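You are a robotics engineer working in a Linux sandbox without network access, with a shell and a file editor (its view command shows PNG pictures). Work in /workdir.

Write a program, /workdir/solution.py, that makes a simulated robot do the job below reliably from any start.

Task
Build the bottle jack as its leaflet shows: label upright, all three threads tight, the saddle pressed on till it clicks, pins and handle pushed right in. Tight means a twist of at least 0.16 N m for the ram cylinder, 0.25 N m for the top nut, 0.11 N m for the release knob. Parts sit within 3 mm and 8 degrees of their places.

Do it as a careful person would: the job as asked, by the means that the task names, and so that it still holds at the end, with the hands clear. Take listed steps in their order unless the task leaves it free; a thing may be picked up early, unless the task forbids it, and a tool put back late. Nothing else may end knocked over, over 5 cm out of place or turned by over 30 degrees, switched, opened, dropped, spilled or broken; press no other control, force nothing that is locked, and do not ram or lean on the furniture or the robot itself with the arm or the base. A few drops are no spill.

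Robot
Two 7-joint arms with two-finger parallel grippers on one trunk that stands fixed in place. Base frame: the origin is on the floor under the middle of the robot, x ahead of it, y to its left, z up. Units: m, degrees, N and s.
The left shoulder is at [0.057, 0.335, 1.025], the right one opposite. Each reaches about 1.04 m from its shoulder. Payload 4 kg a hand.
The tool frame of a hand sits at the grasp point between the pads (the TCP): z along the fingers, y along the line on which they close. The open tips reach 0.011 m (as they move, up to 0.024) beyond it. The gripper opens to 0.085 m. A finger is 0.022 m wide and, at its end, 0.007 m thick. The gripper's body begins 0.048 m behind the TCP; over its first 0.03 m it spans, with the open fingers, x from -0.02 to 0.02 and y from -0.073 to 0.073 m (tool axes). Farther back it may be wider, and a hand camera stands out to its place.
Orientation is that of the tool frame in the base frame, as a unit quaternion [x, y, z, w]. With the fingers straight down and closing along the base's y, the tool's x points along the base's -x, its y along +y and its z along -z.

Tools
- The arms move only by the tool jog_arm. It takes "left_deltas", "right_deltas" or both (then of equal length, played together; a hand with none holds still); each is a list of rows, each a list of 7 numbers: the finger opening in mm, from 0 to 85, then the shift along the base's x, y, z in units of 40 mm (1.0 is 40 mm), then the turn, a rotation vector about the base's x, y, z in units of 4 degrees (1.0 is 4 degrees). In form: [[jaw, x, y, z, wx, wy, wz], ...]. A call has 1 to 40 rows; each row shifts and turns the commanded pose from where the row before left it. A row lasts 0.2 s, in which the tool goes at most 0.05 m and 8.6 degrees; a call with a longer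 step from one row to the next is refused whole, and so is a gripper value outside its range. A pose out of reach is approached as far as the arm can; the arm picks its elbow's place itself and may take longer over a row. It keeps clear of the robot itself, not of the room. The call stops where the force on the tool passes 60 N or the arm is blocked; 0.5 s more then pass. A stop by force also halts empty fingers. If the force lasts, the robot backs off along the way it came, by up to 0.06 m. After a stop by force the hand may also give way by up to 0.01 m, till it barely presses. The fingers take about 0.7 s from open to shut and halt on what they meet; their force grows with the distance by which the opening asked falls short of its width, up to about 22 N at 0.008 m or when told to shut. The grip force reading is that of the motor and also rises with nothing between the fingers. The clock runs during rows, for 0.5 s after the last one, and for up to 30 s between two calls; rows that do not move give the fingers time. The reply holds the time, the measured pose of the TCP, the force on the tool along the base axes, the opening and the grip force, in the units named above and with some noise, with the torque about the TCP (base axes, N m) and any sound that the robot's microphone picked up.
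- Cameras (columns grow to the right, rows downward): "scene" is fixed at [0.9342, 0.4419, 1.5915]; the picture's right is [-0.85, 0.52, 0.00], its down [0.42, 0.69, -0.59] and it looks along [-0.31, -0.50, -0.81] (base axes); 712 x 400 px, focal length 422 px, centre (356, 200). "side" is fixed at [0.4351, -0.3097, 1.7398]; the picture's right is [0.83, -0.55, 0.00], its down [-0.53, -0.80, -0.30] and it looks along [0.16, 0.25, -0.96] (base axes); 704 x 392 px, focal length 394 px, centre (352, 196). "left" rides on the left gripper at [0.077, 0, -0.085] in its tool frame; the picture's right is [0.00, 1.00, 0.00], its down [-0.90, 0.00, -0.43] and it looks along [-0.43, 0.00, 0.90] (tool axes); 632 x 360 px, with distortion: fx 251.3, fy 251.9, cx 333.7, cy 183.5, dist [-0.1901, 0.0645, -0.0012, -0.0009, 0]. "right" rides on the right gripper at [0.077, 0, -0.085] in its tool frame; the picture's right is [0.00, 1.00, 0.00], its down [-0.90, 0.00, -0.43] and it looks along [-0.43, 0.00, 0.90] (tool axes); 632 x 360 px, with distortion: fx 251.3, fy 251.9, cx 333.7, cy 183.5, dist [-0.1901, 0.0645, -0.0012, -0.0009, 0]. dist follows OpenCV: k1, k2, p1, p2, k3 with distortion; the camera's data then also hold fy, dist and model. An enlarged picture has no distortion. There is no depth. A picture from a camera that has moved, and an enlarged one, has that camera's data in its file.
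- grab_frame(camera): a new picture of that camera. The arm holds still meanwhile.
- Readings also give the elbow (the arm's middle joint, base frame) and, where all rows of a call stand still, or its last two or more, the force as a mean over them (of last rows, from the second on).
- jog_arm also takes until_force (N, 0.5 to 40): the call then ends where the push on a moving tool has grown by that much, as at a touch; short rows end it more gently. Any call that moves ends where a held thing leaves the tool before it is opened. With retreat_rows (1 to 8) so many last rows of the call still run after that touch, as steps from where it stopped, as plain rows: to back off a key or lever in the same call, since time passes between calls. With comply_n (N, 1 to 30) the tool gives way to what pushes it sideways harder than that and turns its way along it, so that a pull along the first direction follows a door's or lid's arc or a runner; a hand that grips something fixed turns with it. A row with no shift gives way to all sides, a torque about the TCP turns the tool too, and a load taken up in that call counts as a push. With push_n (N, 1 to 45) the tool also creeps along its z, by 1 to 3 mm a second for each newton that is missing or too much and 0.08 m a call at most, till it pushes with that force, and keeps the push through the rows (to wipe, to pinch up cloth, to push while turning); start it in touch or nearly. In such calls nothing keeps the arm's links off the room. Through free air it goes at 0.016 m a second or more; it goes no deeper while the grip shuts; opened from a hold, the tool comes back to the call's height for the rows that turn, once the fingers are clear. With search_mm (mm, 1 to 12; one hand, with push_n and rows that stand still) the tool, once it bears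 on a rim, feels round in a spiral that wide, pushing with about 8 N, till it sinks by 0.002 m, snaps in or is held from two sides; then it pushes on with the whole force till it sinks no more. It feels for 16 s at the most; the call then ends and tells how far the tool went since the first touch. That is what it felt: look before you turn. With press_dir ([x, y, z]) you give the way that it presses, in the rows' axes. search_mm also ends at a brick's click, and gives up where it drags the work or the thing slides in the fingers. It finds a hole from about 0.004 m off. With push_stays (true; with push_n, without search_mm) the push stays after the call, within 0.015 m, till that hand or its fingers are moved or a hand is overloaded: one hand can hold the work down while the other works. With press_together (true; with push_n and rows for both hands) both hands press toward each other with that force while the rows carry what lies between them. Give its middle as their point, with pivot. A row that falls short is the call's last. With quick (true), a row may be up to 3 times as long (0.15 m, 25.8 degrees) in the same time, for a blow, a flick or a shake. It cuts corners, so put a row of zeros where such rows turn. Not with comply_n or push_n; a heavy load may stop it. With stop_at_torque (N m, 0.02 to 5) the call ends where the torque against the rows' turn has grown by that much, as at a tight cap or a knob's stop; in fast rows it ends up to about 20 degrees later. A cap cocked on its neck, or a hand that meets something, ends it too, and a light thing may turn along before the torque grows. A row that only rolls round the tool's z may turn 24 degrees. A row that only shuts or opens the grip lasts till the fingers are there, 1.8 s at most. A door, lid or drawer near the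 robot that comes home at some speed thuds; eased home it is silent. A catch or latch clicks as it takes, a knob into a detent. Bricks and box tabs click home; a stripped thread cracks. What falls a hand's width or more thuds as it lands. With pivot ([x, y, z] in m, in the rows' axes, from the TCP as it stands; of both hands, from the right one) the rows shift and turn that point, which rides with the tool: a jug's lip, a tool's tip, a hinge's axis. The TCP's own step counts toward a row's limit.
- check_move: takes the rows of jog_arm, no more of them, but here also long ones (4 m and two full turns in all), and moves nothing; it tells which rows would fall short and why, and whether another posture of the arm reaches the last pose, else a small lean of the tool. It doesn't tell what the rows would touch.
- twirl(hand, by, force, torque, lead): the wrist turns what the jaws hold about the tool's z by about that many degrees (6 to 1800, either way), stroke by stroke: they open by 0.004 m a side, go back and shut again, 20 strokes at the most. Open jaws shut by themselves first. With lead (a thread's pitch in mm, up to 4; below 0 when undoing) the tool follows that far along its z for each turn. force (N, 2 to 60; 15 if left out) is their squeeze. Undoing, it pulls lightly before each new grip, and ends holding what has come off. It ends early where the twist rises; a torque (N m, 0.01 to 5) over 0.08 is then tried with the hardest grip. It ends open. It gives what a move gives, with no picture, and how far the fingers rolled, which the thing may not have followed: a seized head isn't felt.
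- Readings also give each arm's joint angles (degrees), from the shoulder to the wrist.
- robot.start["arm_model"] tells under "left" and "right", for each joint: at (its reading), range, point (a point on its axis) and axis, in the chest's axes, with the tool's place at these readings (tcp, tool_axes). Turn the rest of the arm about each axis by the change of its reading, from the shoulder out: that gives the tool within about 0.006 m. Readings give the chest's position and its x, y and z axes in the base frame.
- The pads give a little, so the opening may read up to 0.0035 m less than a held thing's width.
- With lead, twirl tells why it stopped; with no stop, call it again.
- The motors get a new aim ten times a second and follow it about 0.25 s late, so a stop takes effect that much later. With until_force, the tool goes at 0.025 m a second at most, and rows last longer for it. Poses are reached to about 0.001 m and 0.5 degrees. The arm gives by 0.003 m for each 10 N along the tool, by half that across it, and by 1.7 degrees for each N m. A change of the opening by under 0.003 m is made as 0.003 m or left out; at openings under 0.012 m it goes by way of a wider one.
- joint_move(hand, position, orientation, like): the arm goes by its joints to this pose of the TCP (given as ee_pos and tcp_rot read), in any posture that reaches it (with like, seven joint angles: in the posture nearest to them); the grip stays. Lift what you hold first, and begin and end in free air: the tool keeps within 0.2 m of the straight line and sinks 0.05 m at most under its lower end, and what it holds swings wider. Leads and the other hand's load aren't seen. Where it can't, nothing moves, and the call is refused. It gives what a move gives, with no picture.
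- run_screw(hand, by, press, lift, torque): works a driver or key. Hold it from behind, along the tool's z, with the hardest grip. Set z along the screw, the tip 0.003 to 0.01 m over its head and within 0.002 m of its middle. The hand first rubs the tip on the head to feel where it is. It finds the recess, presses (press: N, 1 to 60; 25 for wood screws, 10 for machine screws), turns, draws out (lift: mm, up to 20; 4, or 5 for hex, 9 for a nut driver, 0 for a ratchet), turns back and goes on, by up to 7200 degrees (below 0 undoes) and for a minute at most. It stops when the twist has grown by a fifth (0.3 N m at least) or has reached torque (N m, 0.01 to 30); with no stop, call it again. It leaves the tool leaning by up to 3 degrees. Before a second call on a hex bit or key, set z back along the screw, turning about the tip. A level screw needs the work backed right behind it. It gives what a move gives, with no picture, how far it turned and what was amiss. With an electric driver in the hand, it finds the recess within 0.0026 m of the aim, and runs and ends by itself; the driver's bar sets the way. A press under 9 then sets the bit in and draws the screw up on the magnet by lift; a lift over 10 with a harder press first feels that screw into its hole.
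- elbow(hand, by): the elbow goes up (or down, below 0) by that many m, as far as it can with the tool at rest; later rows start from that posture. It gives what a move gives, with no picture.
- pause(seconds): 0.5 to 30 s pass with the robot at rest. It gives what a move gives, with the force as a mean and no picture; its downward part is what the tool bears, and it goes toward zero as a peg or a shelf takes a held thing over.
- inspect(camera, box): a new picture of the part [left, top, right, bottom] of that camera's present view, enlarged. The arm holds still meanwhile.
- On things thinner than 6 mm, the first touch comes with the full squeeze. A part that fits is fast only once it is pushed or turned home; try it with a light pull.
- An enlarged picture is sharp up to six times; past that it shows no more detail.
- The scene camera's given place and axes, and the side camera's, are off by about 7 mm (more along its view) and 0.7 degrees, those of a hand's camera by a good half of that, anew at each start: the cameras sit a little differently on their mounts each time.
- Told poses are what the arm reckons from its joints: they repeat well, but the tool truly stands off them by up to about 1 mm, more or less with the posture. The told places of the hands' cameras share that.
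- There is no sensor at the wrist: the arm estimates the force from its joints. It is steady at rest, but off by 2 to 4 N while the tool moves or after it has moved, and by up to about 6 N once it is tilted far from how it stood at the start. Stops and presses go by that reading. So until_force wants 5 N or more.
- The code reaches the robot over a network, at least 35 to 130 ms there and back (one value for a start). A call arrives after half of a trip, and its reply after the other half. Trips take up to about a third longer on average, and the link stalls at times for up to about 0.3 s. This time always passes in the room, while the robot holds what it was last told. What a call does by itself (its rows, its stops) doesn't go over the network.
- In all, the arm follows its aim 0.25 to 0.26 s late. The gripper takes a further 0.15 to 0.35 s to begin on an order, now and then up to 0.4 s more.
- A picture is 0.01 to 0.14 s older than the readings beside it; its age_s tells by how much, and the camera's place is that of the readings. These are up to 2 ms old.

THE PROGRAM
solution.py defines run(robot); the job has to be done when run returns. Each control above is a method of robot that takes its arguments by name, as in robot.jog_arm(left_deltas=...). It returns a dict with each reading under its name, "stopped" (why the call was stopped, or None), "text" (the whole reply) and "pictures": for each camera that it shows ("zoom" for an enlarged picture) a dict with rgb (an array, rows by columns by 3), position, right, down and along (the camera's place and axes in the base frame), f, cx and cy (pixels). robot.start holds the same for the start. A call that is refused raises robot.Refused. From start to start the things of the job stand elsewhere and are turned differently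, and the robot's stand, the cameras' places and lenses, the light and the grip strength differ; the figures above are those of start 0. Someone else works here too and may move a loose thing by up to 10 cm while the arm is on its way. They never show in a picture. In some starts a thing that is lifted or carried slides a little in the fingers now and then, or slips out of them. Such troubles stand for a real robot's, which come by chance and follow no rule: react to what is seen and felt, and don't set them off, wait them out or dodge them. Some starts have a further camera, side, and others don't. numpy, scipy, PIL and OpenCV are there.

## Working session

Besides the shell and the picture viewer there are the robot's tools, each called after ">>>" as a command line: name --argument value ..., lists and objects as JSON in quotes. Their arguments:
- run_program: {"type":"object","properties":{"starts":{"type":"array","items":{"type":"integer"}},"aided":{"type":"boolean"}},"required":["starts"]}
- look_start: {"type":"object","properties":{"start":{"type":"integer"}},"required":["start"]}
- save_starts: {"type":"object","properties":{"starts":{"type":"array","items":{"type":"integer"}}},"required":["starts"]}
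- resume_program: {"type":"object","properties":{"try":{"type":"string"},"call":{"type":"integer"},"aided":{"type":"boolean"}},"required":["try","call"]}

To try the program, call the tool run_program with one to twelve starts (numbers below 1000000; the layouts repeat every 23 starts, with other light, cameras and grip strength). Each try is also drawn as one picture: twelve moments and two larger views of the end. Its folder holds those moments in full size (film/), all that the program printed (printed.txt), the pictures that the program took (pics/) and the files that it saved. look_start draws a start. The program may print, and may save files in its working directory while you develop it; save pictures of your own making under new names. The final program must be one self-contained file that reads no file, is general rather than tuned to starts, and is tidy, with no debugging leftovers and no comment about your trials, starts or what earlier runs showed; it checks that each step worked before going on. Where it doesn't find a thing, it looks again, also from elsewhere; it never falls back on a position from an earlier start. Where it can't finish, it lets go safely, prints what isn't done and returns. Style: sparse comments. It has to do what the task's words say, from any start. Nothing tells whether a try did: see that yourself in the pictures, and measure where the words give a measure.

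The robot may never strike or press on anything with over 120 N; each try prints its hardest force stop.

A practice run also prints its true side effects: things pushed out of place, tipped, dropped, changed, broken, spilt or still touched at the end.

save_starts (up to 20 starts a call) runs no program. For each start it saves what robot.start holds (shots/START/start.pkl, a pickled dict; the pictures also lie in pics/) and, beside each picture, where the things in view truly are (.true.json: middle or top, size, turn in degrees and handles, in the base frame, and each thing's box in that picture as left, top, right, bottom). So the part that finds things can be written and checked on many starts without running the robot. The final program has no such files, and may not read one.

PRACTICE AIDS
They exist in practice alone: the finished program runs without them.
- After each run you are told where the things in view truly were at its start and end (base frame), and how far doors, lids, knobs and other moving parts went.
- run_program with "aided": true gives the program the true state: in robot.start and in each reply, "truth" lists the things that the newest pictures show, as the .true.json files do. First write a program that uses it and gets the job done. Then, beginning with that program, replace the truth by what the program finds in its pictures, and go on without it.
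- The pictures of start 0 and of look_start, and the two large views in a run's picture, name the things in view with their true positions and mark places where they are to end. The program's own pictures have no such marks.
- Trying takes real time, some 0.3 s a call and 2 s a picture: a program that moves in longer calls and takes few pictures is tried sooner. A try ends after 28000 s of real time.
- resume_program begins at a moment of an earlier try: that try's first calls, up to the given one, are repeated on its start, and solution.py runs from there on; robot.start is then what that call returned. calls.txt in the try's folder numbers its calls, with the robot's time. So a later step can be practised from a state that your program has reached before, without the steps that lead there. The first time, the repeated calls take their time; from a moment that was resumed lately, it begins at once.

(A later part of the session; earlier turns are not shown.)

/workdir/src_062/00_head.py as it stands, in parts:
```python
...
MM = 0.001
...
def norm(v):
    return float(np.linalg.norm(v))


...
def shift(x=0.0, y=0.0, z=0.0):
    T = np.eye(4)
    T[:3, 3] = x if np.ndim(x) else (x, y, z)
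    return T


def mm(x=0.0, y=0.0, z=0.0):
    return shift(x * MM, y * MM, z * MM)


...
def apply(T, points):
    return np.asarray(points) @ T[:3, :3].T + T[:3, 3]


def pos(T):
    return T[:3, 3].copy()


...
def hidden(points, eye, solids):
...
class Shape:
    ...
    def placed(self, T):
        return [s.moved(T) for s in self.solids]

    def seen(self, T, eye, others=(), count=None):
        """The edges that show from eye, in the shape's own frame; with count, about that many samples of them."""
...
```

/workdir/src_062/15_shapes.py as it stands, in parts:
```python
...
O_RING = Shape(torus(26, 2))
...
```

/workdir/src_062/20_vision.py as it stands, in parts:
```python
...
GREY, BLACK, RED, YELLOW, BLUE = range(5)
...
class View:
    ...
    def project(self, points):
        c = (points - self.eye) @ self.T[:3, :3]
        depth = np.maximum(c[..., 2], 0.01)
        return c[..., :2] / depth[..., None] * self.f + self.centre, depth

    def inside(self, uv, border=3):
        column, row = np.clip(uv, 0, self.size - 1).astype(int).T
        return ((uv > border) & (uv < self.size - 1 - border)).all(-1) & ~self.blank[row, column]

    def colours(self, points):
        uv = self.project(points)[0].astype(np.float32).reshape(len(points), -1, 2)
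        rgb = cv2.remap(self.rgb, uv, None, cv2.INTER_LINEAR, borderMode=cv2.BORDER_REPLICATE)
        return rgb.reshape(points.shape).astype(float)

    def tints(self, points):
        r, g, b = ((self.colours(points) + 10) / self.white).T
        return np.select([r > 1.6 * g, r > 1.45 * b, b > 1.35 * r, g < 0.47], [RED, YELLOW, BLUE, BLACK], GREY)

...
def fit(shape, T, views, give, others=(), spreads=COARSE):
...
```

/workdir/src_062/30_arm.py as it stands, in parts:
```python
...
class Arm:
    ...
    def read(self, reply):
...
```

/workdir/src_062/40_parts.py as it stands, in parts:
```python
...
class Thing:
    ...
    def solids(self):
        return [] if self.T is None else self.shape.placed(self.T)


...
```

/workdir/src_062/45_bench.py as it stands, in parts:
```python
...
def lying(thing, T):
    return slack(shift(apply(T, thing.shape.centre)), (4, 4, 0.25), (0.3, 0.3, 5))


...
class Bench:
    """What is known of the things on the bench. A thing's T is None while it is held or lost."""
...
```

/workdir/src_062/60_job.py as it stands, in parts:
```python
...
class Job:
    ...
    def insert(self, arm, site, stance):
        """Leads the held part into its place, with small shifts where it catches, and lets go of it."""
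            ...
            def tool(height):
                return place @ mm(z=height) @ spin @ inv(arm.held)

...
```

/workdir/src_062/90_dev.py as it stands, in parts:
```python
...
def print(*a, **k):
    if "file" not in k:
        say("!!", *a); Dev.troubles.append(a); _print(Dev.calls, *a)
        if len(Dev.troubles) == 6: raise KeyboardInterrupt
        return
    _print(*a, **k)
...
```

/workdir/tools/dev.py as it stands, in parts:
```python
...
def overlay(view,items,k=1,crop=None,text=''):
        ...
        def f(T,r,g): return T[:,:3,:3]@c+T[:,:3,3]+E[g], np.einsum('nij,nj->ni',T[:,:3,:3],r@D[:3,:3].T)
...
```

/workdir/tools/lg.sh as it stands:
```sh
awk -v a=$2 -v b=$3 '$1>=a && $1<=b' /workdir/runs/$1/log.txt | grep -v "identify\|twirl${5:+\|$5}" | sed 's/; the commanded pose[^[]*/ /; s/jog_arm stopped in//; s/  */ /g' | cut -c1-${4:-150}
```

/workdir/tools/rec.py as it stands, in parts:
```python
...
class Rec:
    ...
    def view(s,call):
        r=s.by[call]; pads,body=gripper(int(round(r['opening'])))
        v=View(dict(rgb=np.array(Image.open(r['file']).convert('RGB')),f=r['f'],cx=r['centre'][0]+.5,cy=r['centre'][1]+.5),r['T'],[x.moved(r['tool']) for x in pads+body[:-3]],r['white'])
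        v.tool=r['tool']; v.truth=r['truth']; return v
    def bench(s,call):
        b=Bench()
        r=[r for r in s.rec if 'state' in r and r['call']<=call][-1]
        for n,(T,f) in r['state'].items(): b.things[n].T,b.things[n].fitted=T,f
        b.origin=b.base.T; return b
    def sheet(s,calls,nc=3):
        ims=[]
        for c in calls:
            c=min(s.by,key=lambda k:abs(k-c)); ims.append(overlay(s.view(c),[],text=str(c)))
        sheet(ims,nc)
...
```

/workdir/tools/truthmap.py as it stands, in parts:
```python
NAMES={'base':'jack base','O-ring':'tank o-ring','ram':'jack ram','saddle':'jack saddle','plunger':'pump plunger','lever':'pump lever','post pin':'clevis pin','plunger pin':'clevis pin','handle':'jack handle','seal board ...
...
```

```bash
cd /workdir && sh tools/lg.sh 062_start9 255 280 220; echo; sh tools/lg.sh 062_start10 265 285 220; echo;  sh tools/lg.sh 062_start12 620 690 220; echo; sh tools/lg.sh 062_start7 0 150 200
```

```text
 257 479 load O-ring True s0.72/0.72x1 slid [-0.8 -0.1 -0.3] [-0.6 -0.5 0.9] e[ 0.4 1.1 -0.3] y153 t1
 258 479 base s0.64/0.65x6 moved [-1. 1.5 -0.3] yaw 5.0 e[ 0.2 0.5 -0.2] y-85 t0
 259 479 place s0.59/0.59x1 [-0.1 0.2 -0. ] [0. 0. 0.]
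 260 484 let go at [ 0.3 0.2 15.4] F [-0.3 0.2 0.4]
 262 488 finish
 269 502 base s0.69/0.69x1 moved [-0.2 -0.1 0.2] yaw 5.2 e[ 0.2 0.2 -0.1] y-85 t0
 271 510 row 23 (left hand): touch [] [[-0.3, -0.5, 2.1]]
 273 514 row 1 (left hand): the force on the tool passed its limit at 164 N (the reading [] [[-2.7, 2.0, 2.2]]
 273 514 lean 28 [ 7.4 0. -2.4] [11.9 1.6 -1.6] [-2.7 2. 2.2]
 274 515 row 3 (left hand): the held thing left the tool [] [[-0.8, 0.9, 0.0]]
 275 517 press O-ring (28,) 2.8
 276 517 base s0.36/0.36x6 moved [0. 0. 0.] yaw 5.2 e[-9.8 -0.8 -0.1] y-91 t0
 277 517 height O-ring None e[-13.1 1.3 -1.1] y148 t4
 277 517 !! O-ring: the O-ring is not on the jack

 265 500 place s0.55/0.55x1 [-0. 0.1 -0. ] [0. 0. 0.]
 266 506 let go at [-0. -0.4 15.7] F [-2.2 -0.8 0.6]
 268 509 finish
 275 522 base s0.65/0.65x1 moved [ 0.1 -0.5 0.2] yaw 2.1 e[-0.4 0. 0. ] y-88 t0
 277 529 row 18 (left hand): touch [] [[0.9, 1.4, 2.6]]
 278 531 row 7 (left hand): the force on the tool passed its limit at 60 N (the readings [] [[-1.1, -1.1, 2.0]]
 279 534 lean 28 [ 0.5 -1.9 -2.7] [ 1.2 -0.7 -1. ] [0.3 0.3 1.3]
 281 537 press O-ring (28,) 4.9
 282 537 base s0.66/0.66x1 moved [0.1 0.1 0. ] yaw 2.0 e[ 0.6 0.1 -0. ] y-88 t0
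 283 537 height O-ring 0.0 e[ 0.4 0.6 -2. ] y151 t8
 283 537 INSTALL ram cylinder
 283 537 PLAN ram cylinder to stop [452.1 125.2 756. ] left tilt 0/0 w31.8 cost 5.6 1s

 622 1262 spot wiper ring s0.81/0.81x1 moved [-0.1 -0.1 0. ] e[-1.4 0.6 0.4] y-93 t0
 624 1266 squeeze [(0.0, 4.1, 36.3)] F [-0.8 -0.8 5.3] off [-0.6 -1.2 1.2]
 634 1279 load wiper ring True s0.67/0.67x1 slid [-0. -0. 0.] [-0. -0.3 -0.3] e[-0.6 0.3 0.5] y167 t0
 635 1279 base s0.69/0.69x1 moved [ 0.1 0.8 -0.1] yaw 1.6 e[ 0.5 -0.3 -0.1] y-89 t0
 636 1279 place s0.42/0.42x1 [ 0. -0. 0.] [0. 0. 0.]
 637 1283 let go at [-0.2 -0.5 19.1] F [-1. -0.9 0.3]
 639 1286 finish
 646 1300 base s0.66/0.66x1 moved [-1.7 0.7 0.2] yaw 1.5 e[-1. 0.1 -0.1] y-89 t0
 648 1306 row 16 (left hand): touch [] [[-1.3, -0.6, 1.7]]
 650 1312 lean 12 [ 1.9 0.9 -2.4] [-0.7 -0.4 -0.9] [ 0.4 -0.7 0.2]
 652 1315 press wiper ring (12,) 14.6
 653 1315 base s0.67/0.67x1 moved [ 0.3 -0. 0. ] yaw 1.5 e[-0.6 0.1 -0. ] y-89 t0
 654 1315 height wiper ring 4.0 e[ -1.2 -0.6 -10.8] y171 t17
 663 1336 base s0.72/0.72x1 moved [-0.7 -0.3 -0.1] yaw 1.4 e[-1.4 -0.1 -0. ] y-89 t0
 665 1342 row 14 (left hand): touch [] [[-0.3, 0.9, 2.1]]
 667 1347 lean 12 [ 0.3 0.8 -0.7] [-0.2 0. 2. ] [-0.1 0.8 0.5]
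 669 1350 press wiper ring (12,) 17.2
 670 1350 base s0.72/0.72x1 moved [ 0.5 -0.2 0. ] yaw 1.4 e[-1. -0.2 -0. ] y-89 t0
 671 1350 height wiper ring 8.0 e[-1.6 -0.5 -6.9] y171 t16
 674 1352 base s0.72/0.72x1 moved [-0.4 0.1 -0. ] yaw 1.4 e[-1.4 -0.2 -0. ] y-89 t0
 676 1358 row 14 (left hand): touch [] [[-0.9, -1.1, 2.2]]
 678 1363 lean 12 [ 0.7 0.3 -3.8] [ 0.2 0. -3.5] [-0.6 -1.5 1.9]
 680 1366 press wiper ring (12,) 14.0
 681 1366 base s0.72/0.72x1 moved [0.1 0.2 0. ] yaw 1.4 e[-1.2 0. -0. ] y-89 t0
 682 1366 height wiper ring None e[-1.8 -0.3 -5.9] y170 t21
 682 1366 !! wiper ring: the wiper ring is not on the jack

 7 5 calibrate left True [ 1.4 -0.1 5.5] [-0.06 -0.06 0.21]
 14 11 calibrate right True [ 0.1 -4.1 0.6] [-0.21 -0.07 -0.07]
 14 11 INSTALL release knob
 42 18 label -28 True True
 66 18 survey 187s missing ['O-ring']
 78 90 base s0.65/0.65x6 moved [-0.3 0.1 -0. ] yaw -0.0 e[ 0.3 0.1 -0.1] y-90 t0
 85 102 base s0.27/0.7x7 moved [0. 0. 0.] yaw -0.0 e[ -0.7 -10.9 -0.1] y-89 t0
 85 102 !! release knob: the base is not where it was seen
 121 134 survey 31s missing ['O-ring']
 121 134 PLAN release knob to goal right tilt 15/15 w25 cost 1.9 0s
 131 176 spot release knob s0.62/0.62x10 moved [-0.5 -0.5 0. ] e[ 0.1 -0.3 0.3] y-81 t0
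 133 181 squeeze [(0.0, 24.8, 28.0)] F [-0.2 -0.1 2.7] off [ 0.2 -0.3 0.1]
 142 191 load release knob True s0.63/0.69x2 slid [-0. -0. -0.] [ 0. -0. -0.] e[ 0.3 -0.8 -0.3] y-89 t0
 144 191 base s0.23/0.54x12 moved [0. 0. 0.] yaw -0.0 e[ -0.7 -10.9 -0.1] y-89 t0
 144 191 !! release knob: the base is not where it was seen
```

```bash
cd /workdir && for s in 2 3 5 6 7 9 10 12 21 22; do echo "== $s"; grep "identify O-ring\|identify wiper\|spot O-ring\|spot wiper" runs/062_start$s/log.txt | head -7 | cut -c1-170; done
```

```text
== 2
  36    18  identify O-ring False rough [0.22] zoom [] 
  42    18  identify wiper ring True rough [0.74] zoom [0.77] [428.8 314.8 769.5] yaw 0 e[-0.2 -0.2  0.5] y-90 t0
  56    18  identify O-ring False rough [0.12, 0.12, 0.06, 0.06] zoom [] 
  62    18  identify O-ring False rough [0.12, 0.12, 0.07, 0.06] zoom [] 
  62    18  identify O-ring False rough [0.17, 0.07, 0.07, 0.06] zoom [] 
 198   408  identify O-ring False rough [0.19] zoom [] 
 200   408  identify O-ring False rough [0.29, 0.24, 0.22] zoom [0.21] 
== 3
  45    40  identify O-ring False rough [0.5] zoom [0.26] 
  51    40  identify wiper ring True rough [0.77] zoom [0.84] [517.3 271.8 769.5] yaw 4 e[-0.7 -1.2  0.5] y-86 t0
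  69    40  identify O-ring False rough [0.17, 0.07, 0.06, 0.05] zoom [] 
  75    40  identify O-ring False rough [0.17, 0.1, 0.07, 0.06] zoom [] 
  77    40  identify O-ring False rough [0.31, 0.25, 0.06, 0.06] zoom [0.27] 
 202   427  identify O-ring False rough [0.51] zoom [0.25] 
 204   427  identify O-ring False rough [0.3, 0.24, 0.23] zoom [0.19] 
== 5
  38    17  identify O-ring False rough [0.41] zoom [0.26] 
  44    17  identify wiper ring True rough [0.91] zoom [0.86] [541.  144.6 769.3] yaw 10 e[-1.   0.6  0.3] y-80 t0
  60    17  identify O-ring False rough [0.08, 0.08, 0.06, 0.06] zoom [] 
  64    17  identify O-ring False rough [0.08, 0.08, 0.06, 0.06] zoom [] 
  64    17  identify O-ring False rough [0.16, 0.06, 0.05, 0.05] zoom [] 
 197   380  identify O-ring False rough [0.23] zoom [] 
 201   380  identify O-ring False rough [0.33, 0.28, 0.2] zoom [0.25, 0.16] 
== 6
  40    17  identify O-ring False rough [0.48] zoom [0.31] 
  44    17  identify wiper ring True rough [0.81] zoom [0.85] [569.3 291.6 769.3] yaw -11 e[-0.7  0.6  0.3] y-100 t0
  60    17  identify O-ring False rough [0.15, 0.08, 0.08, 0.07] zoom [] 
  62    17  identify O-ring False rough [0.15, 0.08, 0.07, 0.07] zoom [] 
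  62    17  identify O-ring False rough [0.19, 0.13, 0.07, 0.06] zoom [] 
 214   440  identify O-ring False rough [0.55] zoom [0.27] 
 216   440  identify O-ring False rough [0.28, 0.21, 0.21] zoom [0.22] 
== 7
  40    18  identify O-ring False rough [0.41] zoom [0.25] 
  46    18  identify wiper ring True rough [0.82] zoom [0.83] [647.6 262.  769.4] yaw -28 e[0.6 0.  0.4] y-118 t0
  62    18  identify O-ring False rough [0.09, 0.09, 0.07, 0.06] zoom [] 
  62    18  identify O-ring False rough [0.09, 0.09, 0.07, 0.06] zoom [] 
  66    18  identify O-ring False rough [0.28, 0.25, 0.08, 0.05] zoom [0.28, 0.25] 
 121   134  identify O-ring False rough [0.53] zoom [0.26] 
 121   134  identify O-ring False rough [0.12, 0.09, 0.08, 0.07] zoom [] 
== 9
  38    16  identify O-ring False rough [0.3] zoom [0.26] 
  44    16  identify wiper ring True rough [0.85] zoom [0.81] [568.4 275.7 769.5] yaw 7 e[0.4 0.7 0.5] y-83 t0
  58    16  identify O-ring False rough [0.11, 0.1, 0.07, 0.06] zoom [] 
  64    16  identify O-ring False rough [0.11, 0.1, 0.08, 0.06] zoom [] 
  66    16  identify O-ring False rough [0.35, 0.15, 0.05, 0.05] zoom [0.21] 
 204   409  identify O-ring False rough [0.3] zoom [0.25] 
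 210   409  identify O-ring False rough [0.33, 0.29, 0.28] zoom [0.2, 0.22, 0.22] 
== 10
  38    18  identify O-ring False rough [0.36] zoom [0.25] 
  44    18  identify wiper ring True rough [0.8] zoom [0.85] [638.7 244.4 769.4] yaw 0 e[-1.3  1.4  0.4] y-90 t0
  58    18  identify O-ring False rough [0.1, 0.07, 0.07, 0.06] zoom [] 
  64    18  identify O-ring False rough [0.1, 0.07, 0.06, 0.05] zoom [] 
  64    18  identify O-ring False rough [0.23, 0.05, 0.05, 0.05] zoom [] 
 207   422  identify O-ring False rough [0.25] zoom [0.25] 
 211   422  identify O-ring False rough [0.3, 0.28, 0.21] zoom [0.23, 0.13] 
== 12
  38    17  identify O-ring False rough [0.64] zoom [0.26] 
  44    17  identify wiper ring True rough [0.9] zoom [0.88] [607.7 220.6 769.4] yaw -3 e[-1.3  0.6  0.4] y-93 t0
  62    17  identify O-ring False rough [0.19, 0.12, 0.11, 0.09] zoom [] 
  66    17  identify O-ring False rough [0.19, 0.12, 0.11, 0.09] zoom [] 
  70    17  identify O-ring False rough [0.54, 0.43, 0.06, 0.05] zoom [0.24, 0.23] 
 133   166  identify O-ring False rough [0.55] zoom [0.37] 
 135   166  identify O-ring False rough [0.12, 0.1, 0.08, 0.07] zoom [] 
== 21
  38    18  identify O-ring False rough [0.32] zoom [0.26] 
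  42    18  identify wiper ring True rough [0.81] zoom [0.84] [537.1 183.5 769.8] yaw -12 e[-1.9  0.5  0.8] y-102 t0
  58    18  identify O-ring False rough [0.12, 0.09, 0.07, 0.06] zoom [] 
  62    18  identify O-ring False rough [0.12, 0.09, 0.07, 0.06] zoom [] 
  62    18  identify O-ring False rough [0.24, 0.16, 0.06, 0.05] zoom [] 
 184   363  identify O-ring False rough [0.33] zoom [0.25] 
 188   363  identify O-ring False rough [0.28, 0.25, 0.21] zoom [0.24, 0.13] 
== 22
  38    17  identify O-ring False rough [0.37] zoom [0.25] 
  44    17  identify wiper ring True rough [0.88] zoom [0.8] [556.9 220.  769.1] yaw 16 e[ 1.9 -1.   0.1] y-74 t0
  58    17  identify O-ring False rough [0.12, 0.11, 0.07, 0.06] zoom [] 
  62    17  identify O-ring False rough [0.12, 0.11, 0.08, 0.06] zoom [] 
  62    17  identify O-ring False rough [0.21, 0.2, 0.08, 0.06] zoom [] 
 198   382  identify O-ring False rough [0.24] zoom [] 
 200   382  identify O-ring False rough [0.33, 0.24, 0.15] zoom [0.24] 
```

```bash
cd /workdir && export OMP_NUM_THREADS=1 OPENBLAS_NUM_THREADS=1 && cat tools/dev.py && cat > /tmp/a.py <<'E'
import sys; sys.path.insert(0,'/workdir/tools')
from rec import *
ims=[]
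for run,c in (('062_start3',45),('062_start5',38),('062_start6',40),('062_start12',38),('062_start9',277),('062_start10',283)):
    R=Rec(run); c=max(k for k in R.by if k<=c); v=R.view(c); ims.append(overlay(v,[],text=run+' '+str(c)))
sheet(ims,3)
E
python3 /tmp/a.py
```

```text
import sys,glob,pickle,numpy as np
from PIL import Image,ImageDraw
np.set_printoptions(precision=3, suppress=True, linewidth=200)
for f in sorted(glob.glob('/workdir/src/[0-8]*.py')): exec(compile(open(f).read(),f,'exec'))
def overlay(view,items,k=1,crop=None,text=''):
    im=Image.fromarray(view.rgb).resize((view.size[0]*k,view.size[1]*k),Image.BICUBIC); d=ImageDraw.Draw(im)
    for it in items:
        T,e=it[1],it[0]
        if isinstance(e,Shape): e=e.seen(T,view.eye,view.screens+list(it[2] if len(it)>2 else []))
        uv=(view.project(apply(T,e.at))[0]+0.5)*k
        for u,v in uv: d.rectangle([u-1,v-1,u,v],fill=(0,255,0))
    if crop: im=im.crop([c*k for c in crop])
    if view.size[0]==632: im=im.rotate(180)
    ImageDraw.Draw(im).text((3,3),text,fill=(255,255,0))
    return im
def sheet(ims,nc=3,out='/tmp/m.png',scale=1):
    w=max(i.size[0] for i in ims); h=max(i.size[1] for i in ims)
    W=Image.new('RGB',(w*nc,h*((len(ims)+nc-1)//nc)))
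    for j,im in enumerate(ims): W.paste(im,((j%nc)*w,(j//nc)*h))
    if scale!=1: W=W.resize((int(W.size[0]*scale),int(W.size[1]*scale)),Image.LANCZOS)
    W.save(out)
def show(T): return f"{(pos(T)*1000).round(2)} rv {np.degrees(rotvec(T)).round(2)}"
from scipy.optimize import least_squares
def toolpose(pic): return camera_pose(pic)@inv(MOUNT)
def mkview(e,D=None):
    D=EYE if D is None else D
    tool=toolpose(e['pic']); pads,body=gripper(int(round(e['w']*1000)))
    v=View(e['pic'],tool@D@MOUNT,[s.moved(tool) for s in pads+body[:-3]]); v.tool=tool
    return v
import builtins
def dimfit(build,P,free,T,views,give,cam=False,spreads=(2,1.2,.7,.4,.25,.2),others=(),eps=0.3,D=None,quiet=False):
    """free dims + pose (+ camera correction) + per-picture shift"""
    P=dict(P); D=EYE.copy() if D is None else D; T0=T.copy(); P0=dict(P)
    groups={}; gi=[groups.setdefault(tuple(np.round(pos(v.tool),3)),len(groups)) for v in views]
    E=np.zeros((len(groups),3))
    for sp in np.repeat(spreads,2):
        sh=build(**P); rows=[]; rhs=[]; ws=[]
        dd=[]
        for k in free:
            for h in (0.003,-0.003):
                s2=build(**{**P,k:P[k]+h})
                if len(s2.at)==len(sh.at): break
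            dd.append((s2.at-sh.at)/h)
        index={tuple(a):i for i,a in enumerate(np.c_[sh.at,sh.along])}
        n=6+len(free)+6+3*len(groups); sc=[]
        for v,g in zip(views,gi):
            if cam: v.T=v.tool@D@MOUNT
            base=v.T.copy(); v.T=shift(E[g])@v.T
            e=sh.seen(T,v.eye,[*v.screens,*others]); ins=v.lay(T,e)[4]
            J,off,w,sure=match(v,T,e,sp*MM); v.T=base
            if not len(off): continue
            ids=np.array([index[tuple(a)] for a in np.c_[e.at,e.along][ins]])
            A=np.zeros((len(off),n)); A[:,:6]=J
            for j,d in enumerate(dd): A[:,6+j]=(J[:,:3]*d[ids]).sum(1)
            if cam:
                M=inv(v.tool@D)@T; pl=J[:,:3]@M[:3,:3].T; at=apply(M,e.at[ins]); A[:,6+len(free):12+len(free)]=-np.c_[pl,np.cross(at,pl)]
            A[:,12+len(free)+3*g:15+len(free)+3*g]=-J[:,:3]@T[:3,:3].T
            rows.append(A); rhs.append(off); ws.append(w*sure/(6*MM*(sp*MM)**2)); sc.append(w@sure/w.sum())
        A=np.vstack(rows); b=np.concatenate(rhs); w=np.concatenate(ws)
        pr=1/np.r_[np.maximum(give,1e-6),[3.]*len(free),slack(4,4,4,.5,.5,.5),[eps*MM]*E.size]**2
        x0=np.r_[twist_of(inv(T0)@T),[P[k]-P0[k] for k in free],twist_of(D),E.ravel()]
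        H=A.T@(A*w[:,None])+np.diag(pr); x=np.linalg.solve(H,A.T@(w*b)-pr*x0)
        T=T@from_twist(x[:6])
        for j,k in enumerate(free): P[k]+=x[6+j]
        if cam: D=D@from_twist(x[6+len(free):12+len(free)])
        E+=x[12+len(free):].reshape(-1,3)
    sd=np.sqrt(np.diag(np.linalg.inv(H)))
    if not quiet:
        print('T',show(T),'score',np.round(sc,2)); print('  ',' '.join(f"{k}={P[k]:.2f}({sd[6+j]:.2f})" for j,k in enumerate(free)))
        if cam: print('D',show(D),'\nE',(E*1000).round(2).tolist())
    return P,T,D
def sift_calib(es,eps=0.25):
    sift=cv2.SIFT_create(contrastThreshold=0.008,enable_precise_upscale=True); F=[]; groups={}
    for e in es:
        v=mkview(e); g=cv2.cvtColor(v.rgb,cv2.COLOR_RGB2GRAY)
        k,d=sift.detectAndCompute(g,None); uv=np.array([p.pt for p in k]); sz=np.array([p.size for p in k])
        ray=unit(np.c_[(uv-v.centre)/v.f,np.ones(len(uv))])
        ok=~hidden(v.eye+ray@v.T[:3,:3].T*0.3,v.eye,v.screens)&(sz/v.f<0.02)
        d=np.sqrt(d/d.sum(1,keepdims=True))
        F.append((groups.setdefault(tuple(np.round(pos(v.tool),3)),len(groups)),v.tool,ray[ok]@MOUNT[:3,:3].T,d[ok]))
    M=[]
    for i,a in enumerate(F):
        for b in F[:i]:
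            if a[0]==b[0]: continue
            s=a[3]@b[3].T; j=s.argmax(1); o=np.sort(s,1); good=(np.sqrt(2-2*o[:,-1].clip(0,1))<0.8*np.sqrt(2-2*o[:,-2].clip(0,1)))&(s.argmax(0)[j]==np.arange(len(j)))
            for k in np.flatnonzero(good): M.append((a[0],b[0],a[1],b[1],a[2][k],b[2][j[k]]))
    ga,gb,Ta,Tb,ra,rb=map(np.array,zip(*M)); n=len(groups)
    def res(x,full=False):
        D=from_twist(x[:6]); E=x[6:].reshape(-1,3); c=apply(D,pos(MOUNT))
        def f(T,r,g): return T[:,:3,:3]@c+T[:,:3,3]+E[g], np.einsum('nij,nj->ni',T[:,:3,:3],r@D[:3,:3].T)
        (oa,da),(ob,db)=f(Ta,ra,ga),f(Tb,rb,gb); nn=unit(np.cross(da,db))
        r=((oa-ob)*nn).sum(1)
        if full:
            t=(np.cross(ob-oa,db)*nn).sum(1)/np.linalg.norm(np.cross(da,db),axis=1); return r,oa+da*t[:,None]
        return r
    x=np.zeros(6+3*n); pr=np.r_[slack(4,4,4,.5,.5,.5),[eps*MM]*(3*n)]
    for s in (6,3,1.5,.7,.4,.25,.2,.2):
        r,Pt=res(x,True); w=((Pt[:,2]>0.72)&(Pt[:,2]<1.05))/(1+(r/(s*MM))**2)/(s*MM)
        o=least_squares(lambda x:np.r_[res(x)*w,x/pr],x,x_scale=pr); x=o.x
    r,Pt=res(x,True); inl=abs(r)<0.5*MM
    sd=np.sqrt(np.diag(np.linalg.inv(o.jac.T@o.jac)))
    print('matches',len(r),'inl',inl.sum(),'rms',r[inl].std()*1000,'D',show(from_twist(x[:6])),'sd',sd[:3]*1000,np.degrees(sd[3:6])); print('E',(x[6:]*1000).round(2).reshape(-1,3).tolist())
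    z=Pt[inl][:,2]; print('z hist',[(round(b,4),c) for c,b in zip(*np.histogram(z,np.arange(.73,.765,.001))) if c>8])
    return from_twist(x[:6])
def rectify(v,T,ext,ppm=8,grid=5,text=''):
    """picture of the plane z=0 of T; ext=(x0,x1,y0,y1) mm; x to the right, y up"""
    x0,x1,y0,y1=ext; xs=x0+(np.arange(int((x1-x0)*ppm))+.5)/ppm; ys=y1-(np.arange(int((y1-y0)*ppm))+.5)/ppm
    G=np.stack([*np.meshgrid(xs,ys),np.zeros((len(ys),len(xs)))],-1)*MM
    uv=v.project(apply(T,G))[0].astype(np.float32)
    im=Image.fromarray(cv2.remap(v.rgb,uv,None,cv2.INTER_CUBIC)); d=ImageDraw.Draw(im)
    for x in np.arange(np.ceil(x0/grid)*grid,x1,grid):
        for y in np.arange(np.ceil(y0/grid)*grid,y1,grid):
            u,w=(x-x0)*ppm-.5,(y1-y)*ppm-.5; d.line([u-2,w,u+2,w],fill=(0,255,0)); d.line([u,w-2,u,w+2],fill=(0,255,0))
        if x%(2*grid)==0: d.text(((x-x0)*ppm-5,im.size[1]-11),f'{x:.0f}',fill=(0,255,255))
    for y in np.arange(np.ceil(y0/grid/2)*grid*2,y1,grid*2): d.text((1,(y1-y)*ppm-6),f'{y:.0f}',fill=(0,255,255))
    d.text((25,2),text,fill=(255,255,0))
    return im
def sweep(views,T,rs,zs,n=72):
    a=np.arange(n)*2*np.pi/n; R,Zs,A=np.meshgrid(rs,zs,a); acc=np.zeros(R.shape[:2]); cnt=np.zeros(R.shape[:2])
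    P=apply(T,np.stack([R*np.cos(A),R*np.sin(A),Zs],-1)*MM); Tn=np.stack([-np.sin(A),np.cos(A),0*A],-1)@T[:3,:3].T
    for v in views:
        uv=v.project(P)[0]; t=unit(v.project(P+Tn*1e-4)[0]-uv); ins=v.inside(uv)
        m=uv.reshape(len(zs),-1,2).astype(np.float32)
        gx,gy=(cv2.remap(g,m,None,cv2.INTER_LINEAR).reshape(*R.shape,3) for g in v.slopes(0))
        ac=np.linalg.norm(gx*t[...,1:]-gy*t[...,:1],axis=-1); al=np.linalg.norm(gx*t[...,:1]+gy*t[...,1:],axis=-1)
        s=np.sqrt(np.maximum(ac-4*al,0)); acc+=(s*ins).sum(-1); cnt+=ins.sum(-1)
    return acc/np.maximum(cnt,20)
def profile(views,T,rr,zr,search=2,ppm=12,text='',top=10):
    from scipy.ndimage import maximum_filter
    rs=np.arange(*rr,0.4); zs=np.arange(*zr,0.5)
    for st in ((search/2,search/4,.2,.1) if search else ()):
        c=[(np.sort(sweep(views,T@mm(x*st,y*st),rs,zs,36).ravel())[-6:].mean(),x,y) for x in(-1,0,1) for y in(-1,0,1)]
        _,x,y=max(c); T=T@mm(x*st,y*st)
    rs=np.arange(*rr,0.1); zs=np.arange(*zr,0.2); S=sweep(views,T,rs,zs)
    pk=np.argwhere((S==maximum_filter(S,(7,7)))&(S>0.4*S.max())); pk=sorted(pk,key=lambda p:-S[tuple(p)])[:top]
    print(text,(pos(T)*1000).round(2),' '.join(f"({rs[j]:.1f},{zs[i]:.1f}):{S[i,j]:.1f}" for i,j in sorted(pk,key=lambda p:-p[1])))
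    im=cv2.applyColorMap((S[::-1]/S.max()*255).astype(np.uint8),cv2.COLORMAP_INFERNO)[...,::-1]
    im=Image.fromarray(im).resize((int((rr[1]-rr[0])*ppm),int((zr[1]-zr[0])*ppm)),Image.BILINEAR); d=ImageDraw.Draw(im)
    for r in range(int(np.ceil(rr[0]/5)*5),int(rr[1]),5):
        d.text(((r-rr[0])*ppm,im.size[1]-11),str(r),fill=(0,255,255))
        for z in range(int(np.ceil(zr[0]/5)*5),int(zr[1]),5): d.point(((r-rr[0])*ppm,(zr[1]-z)*ppm),fill=(0,255,0)); d.text((0,(zr[1]-z)*ppm-5),str(z),fill=(0,255,255))
    d.text((25,2),text,fill=(255,255,0))
    return im
def load_survey(run):
    d=pickle.load(open(f'{run}/survey.pkl','rb')); vs=[]
    for n in('left','right'):
        e=d[n]; pads,body=gripper(85)
        v=View(dict(rgb=e['rgb'],f=e['f'],cx=e['centre'][0]+.5,cy=e['centre'][1]+.5),e['T'],[s.moved(e['tool']) for s in pads+body[:-3]]); v.blank=e['blank']; vs.append(v)
    return vs,d['truth']
def sureplot(v,shape,T,others=(),k=2,spread=0.3,text=''):
    e=shape.seen(T,v.eye,[*v.screens,*others]); ins=v.lay(T,e)[4]; J,off,w,sure=match(v,T,e,spread*MM)
    im=Image.fromarray(v.rgb).resize((v.size[0]*k,v.size[1]*k),Image.BICUBIC); d=ImageDraw.Draw(im)
    uv=(v.project(apply(T,e.at[ins]))[0]+.5)*k
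    for (x,y),s in zip(uv,sure): d.rectangle([x-1,y-1,x,y],fill=(int(255*(1-s)),int(255*s),0 if s>.3 else 255))
    if len(uv):
        c=(uv.min(0)+uv.max(0))/2; h=np.ptp(uv,axis=0)/2+25; im=im.crop([*(c-h).astype(int),*(c+h).astype(int)])
    im=im.rotate(180); ImageDraw.Draw(im).text((3,3),text,fill=(255,255,0)); return im
```

View /tmp/m.png

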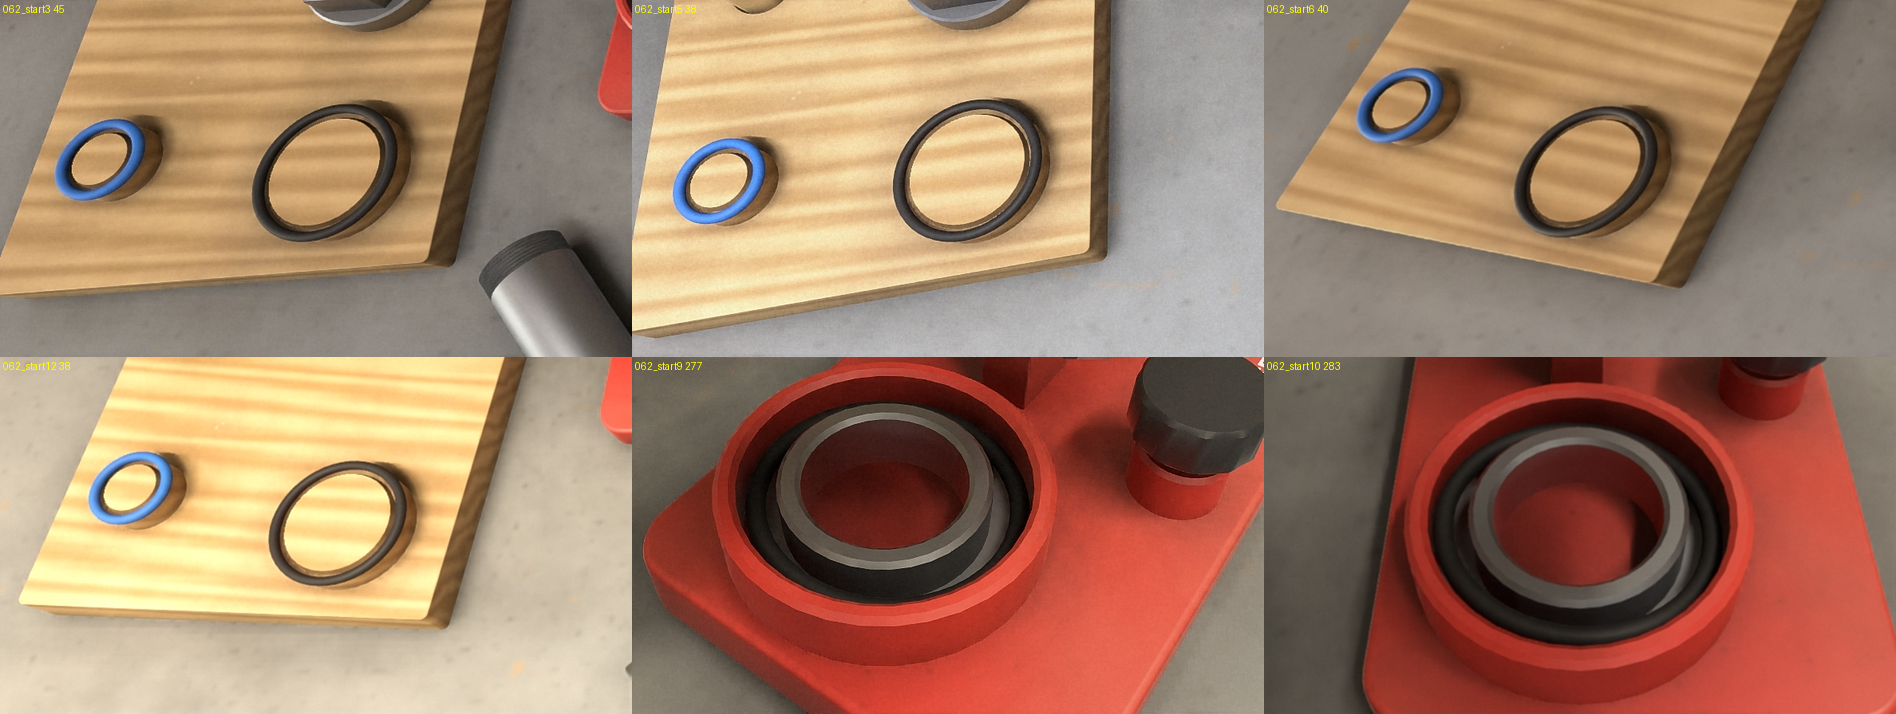

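```bash
cd /workdir && export OMP_NUM_THREADS=1 OPENBLAS_NUM_THREADS=1 && cat > /tmp/a.py <<'E'
import sys; sys.path.insert(0,'/workdir/tools')
from rec import *
from truthmap import NAMES
for d in sorted(glob.glob('runs/062_*')+glob.glob('runs/057_*')):
    run=os.path.basename(d); R=Rec(run); b=Bench(); ring=b.things['O-ring']; out=[]
    for r in R.shots:
        if r['white'] is None: continue
        ts=[t for t in r['truth'] if t['name']==NAMES.get('O-ring','O-ring')]
        if not ts: continue
        t=ts[0]
        if t['tilt']>3: continue
        if r['f']<700: continue
        T=shift(np.array(t['centre'])-Z*2*MM)
        uv=( (apply(T,ring.skin)-r['T'][:3,3])@r['T'][:3,:3]); uv=uv[:,:2]/uv[:,2:]*r['f']+r['centre']
        if not ((uv>5)&(uv<(625,355))).all(): continue
        if t['centre'][2]<0.765 or t['centre'][2]>0.771: continue
        v=R.view(r['call']); f=fit(O_RING,T,[v],lying(ring,T),(),(2,1,.6,.4))
        if f.score<0.5: continue
        c=(v.colours(apply(f.T,ring.skin))+10)/v.white
        out.append((r['call'],np.percentile(c[:,1],[20,50,80]).round(2), np.median(c,0).round(2)))
        if len(out)>1: break
    print(run,R.shots[-1]['white'],*out)
E
python3 /tmp/a.py
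```

```text
057_start0 [142. 140. 134.] (38, array([0.49, 0.51, 0.53]), array([0.52, 0.51, 0.52])) (39, array([0.43, 0.46, 0.49]), array([0.46, 0.46, 0.46]))
057_start1 [127. 124. 120.] (37, array([0.56, 0.57, 0.6 ]), array([0.58, 0.57, 0.57])) (38, array([0.54, 0.57, 0.6 ]), array([0.58, 0.57, 0.58]))
057_start11 [146. 147. 144.] (38, array([0.51, 0.53, 0.56]), array([0.54, 0.53, 0.54])) (39, array([0.6 , 0.63, 0.68]), array([0.65, 0.63, 0.64]))
057_start14 [170. 165. 157.] (37, array([0.47, 0.48, 0.52]), array([0.49, 0.48, 0.49])) (38, array([0.42, 0.48, 0.54]), array([0.49, 0.48, 0.48]))
057_start20 [136. 124. 111.] (37, array([0.55, 0.56, 0.57]), array([0.57, 0.56, 0.56])) (38, array([0.56, 0.6 , 0.64]), array([0.61, 0.6 , 0.61]))
057_start3 [124. 126. 125.] (44, array([0.5 , 0.52, 0.55]), array([0.53, 0.52, 0.53])) (45, array([0.51, 0.56, 0.59]), array([0.57, 0.56, 0.56]))
057_start8 [125. 122. 118.] (43, array([0.55, 0.57, 0.59]), array([0.58, 0.57, 0.58])) (44, array([0.52, 0.56, 0.59]), array([0.57, 0.56, 0.56]))
062_start10 [130. 132. 122.] (37, array([0.51, 0.54, 0.56]), array([0.55, 0.54, 0.54])) (38, array([0.54, 0.58, 0.61]), array([0.6 , 0.58, 0.58]))
062_start12 [185. 174. 154.] (37, array([0.51, 0.53, 0.55]), array([0.56, 0.53, 0.53])) (38, array([0.51, 0.54, 0.58]), array([0.57, 0.54, 0.54]))
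062_start2 [169. 168. 160.] (42, array([0.59, 0.64, 0.68]), array([0.66, 0.64, 0.64])) (261, array([0.61, 0.64, 0.66]), array([0.66, 0.64, 0.64]))
062_start21 [110. 110. 108.] (37, array([0.52, 0.54, 0.57]), array([0.55, 0.54, 0.54])) (38, array([0.61, 0.65, 0.68]), array([0.66, 0.65, 0.66]))
062_start22 [116. 115. 112.] (37, array([0.57, 0.59, 0.63]), array([0.6 , 0.59, 0.6 ])) (38, array([0.57, 0.62, 0.67]), array([0.62, 0.62, 0.62]))
062_start3 [124. 119. 113.] (44, array([0.52, 0.53, 0.56]), array([0.54, 0.53, 0.54])) (45, array([0.51, 0.56, 0.59]), array([0.56, 0.56, 0.55]))
062_start5 [137. 136. 136.] (37, array([0.53, 0.55, 0.59]), array([0.57, 0.55, 0.56])) (38, array([0.57, 0.61, 0.63]), array([0.62, 0.61, 0.61]))
062_start6 [131. 123. 114.] (39, array([0.57, 0.58, 0.6 ]), array([0.59, 0.58, 0.6 ])) (40, array([0.49, 0.55, 0.59]), array([0.56, 0.55, 0.56]))
062_start7 [140. 138. 132.] (39, array([0.53, 0.56, 0.58]), array([0.56, 0.56, 0.56])) (40, array([0.51, 0.55, 0.6 ]), array([0.56, 0.55, 0.56]))
062_start9 [175. 168. 151.] (37, array([0.56, 0.58, 0.6 ]), array([0.6 , 0.58, 0.59])) (38, array([0.5 , 0.54, 0.57]), array([0.56, 0.54, 0.53]))
```

```bash
cd /workdir && export OMP_NUM_THREADS=1 OPENBLAS_NUM_THREADS=1 && grep "O-ring" runs/062_start3/log.txt | grep -v False | cut -c1-200; grep "O-ring" runs/062_start5/log.txt | grep -v False | cut -c1-200; cat > /tmp/a.py <<'E'
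import sys; sys.path.insert(0,'/workdir/tools')
from rec import *
from truthmap import NAMES
for d in sorted(glob.glob('runs/062_*')+glob.glob('runs/057_*')):
    run=os.path.basename(d); R=Rec(run); seen={}
    log=open(d+'/log.txt').read().split('\n')
    cyl=[int(l.split()[0]) for l in log if 'INSTALL ram cylinder' in l]; cyl=cyl[0] if cyl else 1e9
    for r in R.shots:
        if r['white'] is None or r['call']<70 or r['call']>cyl or r['f']<600: continue
        b=R.bench(r['call']); ring=b.things['O-ring']
        if b.base.T is None: continue
        tb=[t for t in r['truth'] if t['name']==NAMES.get('base','base')]
        if not tb or norm(tb[0]['centre']-b.base.centre)>3*MM: continue
        T=b.base.T@ring.goal
        uv=( (apply(T,ring.skin)-r['T'][:3,3])@r['T'][:3,:3]); uv=uv[:,:2]/uv[:,2:]*r['f']+r['centre']
        if not ((uv>5)&(uv<(625,355))).all(): continue
        ts=[t for t in r['truth'] if t['name']==NAMES.get('O-ring','O-ring')]
        h=None
        if ts and norm((ts[0]['centre']-pos(T))[:2])<0.01: h=round((ts[0]['centre'][2]-T[2,3])/MM-2,1)
        if h is not None and h>14: continue
        k=(h is None,r['arm'],round(r['T'][2,3],1))
        if k in seen: continue
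        seen[k]=1
        v=R.view(r['call']); o=[]
        for z in (0,4,8,12):
            Tz=T@mm(z=z); skin=apply(Tz,ring.skin); sh=v.inside(v.project(skin)[0])&~hidden(skin,v.eye,O_RING.placed(Tz)+v.screens+b.solids(ring))
            if sh.sum()<3: o.append('-'); continue
            c=((v.colours(skin[sh])+10)/v.white); t=v.tints(skin[sh]); g=np.where(np.isin(t,(GREY,BLACK)),c[:,1],2)
            o.append(f"{sh.sum()}:"+'/'.join(f"{x:.2f}" for x in np.percentile(g,[25,50])))
        print(run[2:],r['call'],r['arm'][0],f"z{r['T'][2,3]:.2f}",h,*o)
E
python3 /tmp/a.py
```

```text
  77    40 survey 235s missing ['O-ring']
 168   388 INSTALL O-ring
 206   427 survey 21s missing ['O-ring']
 234   441 survey 30s missing ['O-ring']
 262   455 survey 21s missing ['O-ring']
 294   469  identify O-ring True rough [0.36, 0.27, 0.06, 0.05] zoom [0.27, 0.42] [513.7 176.6 759. ] yaw 0 e[  1.7  -0.4 -10. ] y-86 t0
 294   469 !! O-ring: there is no way to take the O-ring to its place
 324   482 survey 21s missing ['O-ring']
 352   496 survey 19s missing ['O-ring']
 380   509 survey 18s missing ['O-ring']
 410   521 survey 20s missing ['O-ring']
 410   521 !! Stopped because the O-ring is nowhere to be seen. Not done: O-ring, ram cylinder, oil tank, ram, top nut, wiper ring, saddle, plunger, lever, post pin, plunger pin, handle
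  64    17 survey 165s missing ['O-ring']
 166   348 INSTALL O-ring
 201   380 survey 17s missing ['O-ring']
 227   392  identify O-ring True rough [0.57, 0.34, 0.34] zoom [0.45] [687.3 -52.5 761.9] yaw 2 e[ 141.3 -100.5   -7.1] y-80 t0
 249   456  press O-ring (28,) 2.8
 251   456  height O-ring None  e[141.5 -99.6  -7. ] y-80 t0
 251   456 !! O-ring: the O-ring is not on the jack
 283   466 survey 29s missing ['O-ring']
 325   520 survey 18s missing ['O-ring']
 351   532 survey 16s missing ['O-ring']
 381   544 survey 20s missing ['O-ring']
 381   544 !! Stopped because the O-ring is nowhere to be seen. Not done: O-ring, ram cylinder, oil tank, ram, top nut, wiper ring, saddle, plunger, lever, post pin, plunger pin, handle
7_start0 196 l z0.90 None 42:0.81/1.08 51:0.35/1.23 51:0.31/1.24 50:0.29/2.00
7_start0 201 l z0.91 -0.8 40:0.30/0.36 52:0.30/1.29 51:0.32/1.32 49:0.34/2.00
7_start0 213 l z0.84 -0.6 18:0.21/0.26 48:0.81/2.00 60:0.42/2.00 60:0.94/2.00
7_start0 248 l z1.14 -0.6 48:0.43/1.34 60:0.47/2.00 60:0.34/1.38 60:0.37/2.00
7_start0 249 r z1.14 -0.6 60:0.29/0.40 60:0.29/0.32 60:0.31/0.84 60:0.36/0.81
7_start1 178 l z0.91 None 41:0.44/2.00 51:0.47/0.71 50:0.42/0.59 48:0.44/2.00
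7_start1 183 l z0.92 9.2 37:0.43/0.70 50:0.38/0.46 50:0.39/0.43 51:0.39/0.44
7_start1 200 r z0.95 9.1 27:0.32/0.41 28:0.30/0.36 33:0.33/0.37 35:0.39/0.43
7_start1 231 r z1.14 9.3 60:0.42/0.56 60:0.41/0.49 60:0.53/0.55 60:0.52/0.58
7_start1 252 l z0.85 6.9 18:0.32/0.64 47:0.38/0.96 60:0.39/0.62 60:1.01/2.00
7_start11 178 l z0.90 None 41:0.73/1.14 49:0.32/1.15 49:0.34/2.00 48:0.29/1.58
7_start11 183 l z0.91 -0.8 35:0.44/0.47 50:0.33/1.35 50:0.36/2.00 49:0.44/2.00
7_start14 177 l z0.90 None 43:0.48/2.00 48:0.50/0.57 49:0.36/0.60 47:0.37/2.00
7_start14 182 l z0.92 -1.0 38:0.26/0.30 50:0.46/0.60 50:0.35/2.00 50:0.36/2.00
7_start20 259 l z0.90 None 39:0.56/2.00 49:0.50/2.00 48:0.31/1.28 49:0.32/0.56
7_start20 264 l z0.91 -0.9 38:0.27/0.29 49:0.30/0.55 49:0.32/0.57 49:0.34/2.00
7_start3 99 r z0.92 None 28:0.31/0.42 38:0.32/0.52 35:0.29/0.55 33:0.31/0.52
7_start3 192 l z0.91 None 41:0.43/0.60 50:0.44/0.63 48:0.38/0.61 48:0.40/1.31
7_start3 197 l z0.92 4.2 39:0.30/0.32 51:0.31/0.41 50:0.38/0.56 50:0.31/2.00
7_start3 211 l z0.85 3.2 19:0.31/0.40 48:0.29/0.49 60:0.55/2.00 60:1.04/2.00
7_start3 222 l z0.96 3.1 52:0.39/0.46 53:0.41/0.48 55:0.45/0.67 59:0.52/0.76
7_start3 265 l z1.15 3.2 60:0.32/0.34 60:0.31/0.39 60:0.34/0.50 60:0.31/0.38
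7_start8 99 r z0.91 None 27:0.28/2.00 37:0.28/0.45 34:0.27/0.45 34:0.27/0.64
7_start8 191 l z0.91 None 43:0.51/0.55 51:0.52/0.63 50:0.39/0.61 47:0.39/0.62
7_start8 196 l z0.92 8.2 39:0.38/0.63 51:0.28/0.38 51:0.32/0.39 50:0.32/0.37
7_start8 209 l z0.84 8.6 19:0.24/0.46 47:0.18/0.30 60:0.42/0.51 60:0.92/2.00
7_start8 245 l z1.15 8.6 60:0.36/0.43 60:0.42/0.45 60:0.43/0.45 60:0.35/0.41
7_start8 246 r z1.14 8.6 47:0.46/0.60 52:0.39/0.55 52:0.45/0.50 53:0.45/0.49
2_start10 208 l z1.16 None 45:0.47/0.66 60:0.56/0.73 60:0.46/0.78 60:0.50/2.00
2_start10 209 r z1.17 None 50:0.63/0.88 60:0.73/0.88 60:0.55/0.90 60:0.51/2.00
2_start10 283 l z0.90 2.0 53:0.31/0.33 60:0.31/0.38 60:0.29/0.80 60:0.31/2.00
2_start12 368 l z0.91 None 36:0.47/0.51 47:0.45/0.57 50:0.34/0.53 48:0.35/0.58
2_start12 384 l z0.91 3.0 51:0.22/0.27 60:0.27/0.33 60:0.34/0.44 60:0.25/2.00
2_start2 92 r z0.92 None 28:0.27/0.38 38:0.30/0.42 35:0.26/0.45 33:0.26/0.56
2_start2 199 l z1.17 None 60:0.61/0.70 60:0.66/0.82 60:0.66/0.90 60:0.53/2.00
2_start2 200 r z1.17 None 40:0.72/2.00 51:0.76/2.00 51:0.77/2.00 52:0.77/2.00
2_start21 82 r z0.89 None 20:0.98/2.00 47:2.00/2.00 42:0.41/2.00 36:0.51/1.08
2_start21 185 l z1.16 None 44:0.72/2.00 60:0.49/0.83 60:0.49/1.43 60:0.76/2.00
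2_start21 186 r z1.16 None 56:0.62/0.77 57:0.81/1.03 58:0.84/1.11 59:0.61/2.00
2_start21 248 l z1.25 None 45:0.60/2.00 60:0.45/0.62 60:0.53/2.00 60:0.80/2.00
2_start21 257 r z1.25 None 60:0.63/0.73 60:0.70/0.83 60:0.61/0.75 60:0.51/0.78
2_start22 98 r z0.89 None 16:0.26/0.27 39:0.28/0.31 36:0.30/0.33 33:0.28/0.34
2_start22 199 l z1.16 None 46:0.54/0.64 60:0.62/2.00 60:0.49/2.00 60:0.43/2.00
2_start22 200 r z1.17 None 49:0.70/0.79 60:0.65/0.94 60:0.47/0.87 60:0.48/2.00
2_start3 94 r z0.92 None 28:0.31/0.40 38:0.31/0.53 34:0.30/0.50 33:0.31/0.48
2_start3 203 l z1.17 None 60:0.63/0.72 60:0.70/0.79 60:0.71/0.92 60:0.61/2.00
2_start3 204 r z1.17 None 41:0.70/2.00 51:0.64/2.00 52:0.56/2.00 53:0.64/2.00
2_start5 198 l z1.17 None 43:0.50/0.59 60:0.38/0.60 60:0.39/2.00 60:0.63/2.00
2_start5 199 r z1.17 None 53:0.63/0.70 60:0.74/0.86 60:0.68/0.83 60:0.53/1.44
2_start5 251 l z0.92 None 50:0.44/0.72 60:0.49/2.00 60:0.44/2.00 60:0.46/2.00
2_start6 104 r z0.90 None 22:0.49/0.79 49:0.57/2.00 48:0.32/0.57 46:0.38/1.08
2_start6 215 l z1.16 None 53:0.52/0.62 60:0.59/0.65 60:0.47/0.66 60:0.43/2.00
2_start6 216 r z1.17 None 33:0.36/0.69 51:0.67/2.00 51:0.38/2.00 51:0.41/2.00
2_start9 205 l z1.17 None 46:0.50/2.00 60:0.40/0.67 60:0.40/2.00 60:0.63/2.00
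2_start9 206 r z1.17 None 49:0.45/0.66 60:0.60/0.75 60:0.48/1.41 60:0.43/2.00
2_start9 259 l z0.91 None 40:1.19/2.00 49:0.30/1.24 49:0.28/2.00 48:0.28/2.00
```

```bash
cd /workdir && export OMP_NUM_THREADS=1 OPENBLAS_NUM_THREADS=1 && cat > /tmp/a.py <<'E'
import sys; sys.path.insert(0,'/workdir/tools')
from rec import *
R=Rec('062_start12'); ims=[]
for c in (636,646,654,671,682,780):
    c=min(R.by,key=lambda k:abs(k-c)); v=R.view(c); print(c,np.round(v.tool[:3,2],2),np.round(v.tool[:3,1],2),pos(v.tool),[ (t['centre'],t['tilt']) for t in v.truth if 'wiper' in t['name']]); ims.append(overlay(v,[],text=str(c)))
sheet(ims,3)
E
python3 /tmp/a.py; sed -n '648,650p' runs/062_start12/calls.txt | cut -c1-400
```

```text
636 [ 0.29 -0.6  -0.74] [-0.19 -0.8   0.57] [0.671 0.001 0.941] [([0.665, -0.027, 0.921], 0)]
646 [ 0.14 -0.22 -0.97] [0.85 0.52 0.  ] [ 0.672 -0.023  0.978] [([0.676, -0.027, 0.901], 16)]
654 [ 0.13 -0.21 -0.97] [0.86 0.52 0.  ] [ 0.672 -0.023  0.977] [([0.676, -0.027, 0.902], 17)]
671 [ 0.25 -0.05 -0.97] [0.24 0.97 0.01] [ 0.669 -0.027  0.978] [([0.676, -0.027, 0.902], 16)]
682 [ 0.25 -0.06 -0.97] [0.24 0.97 0.  ] [ 0.668 -0.026  0.978] [([0.676, -0.027, 0.901], 21)]
780 [-0.  0. -1.] [-0.  1.  0.] [ 0.56 -0.3   1.13] [([0.676, -0.027, 0.901], 21)]
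648 1306.3 s jog_arm
649 1308.9 s jog_arm
650 1311.5 s jog_arm
```

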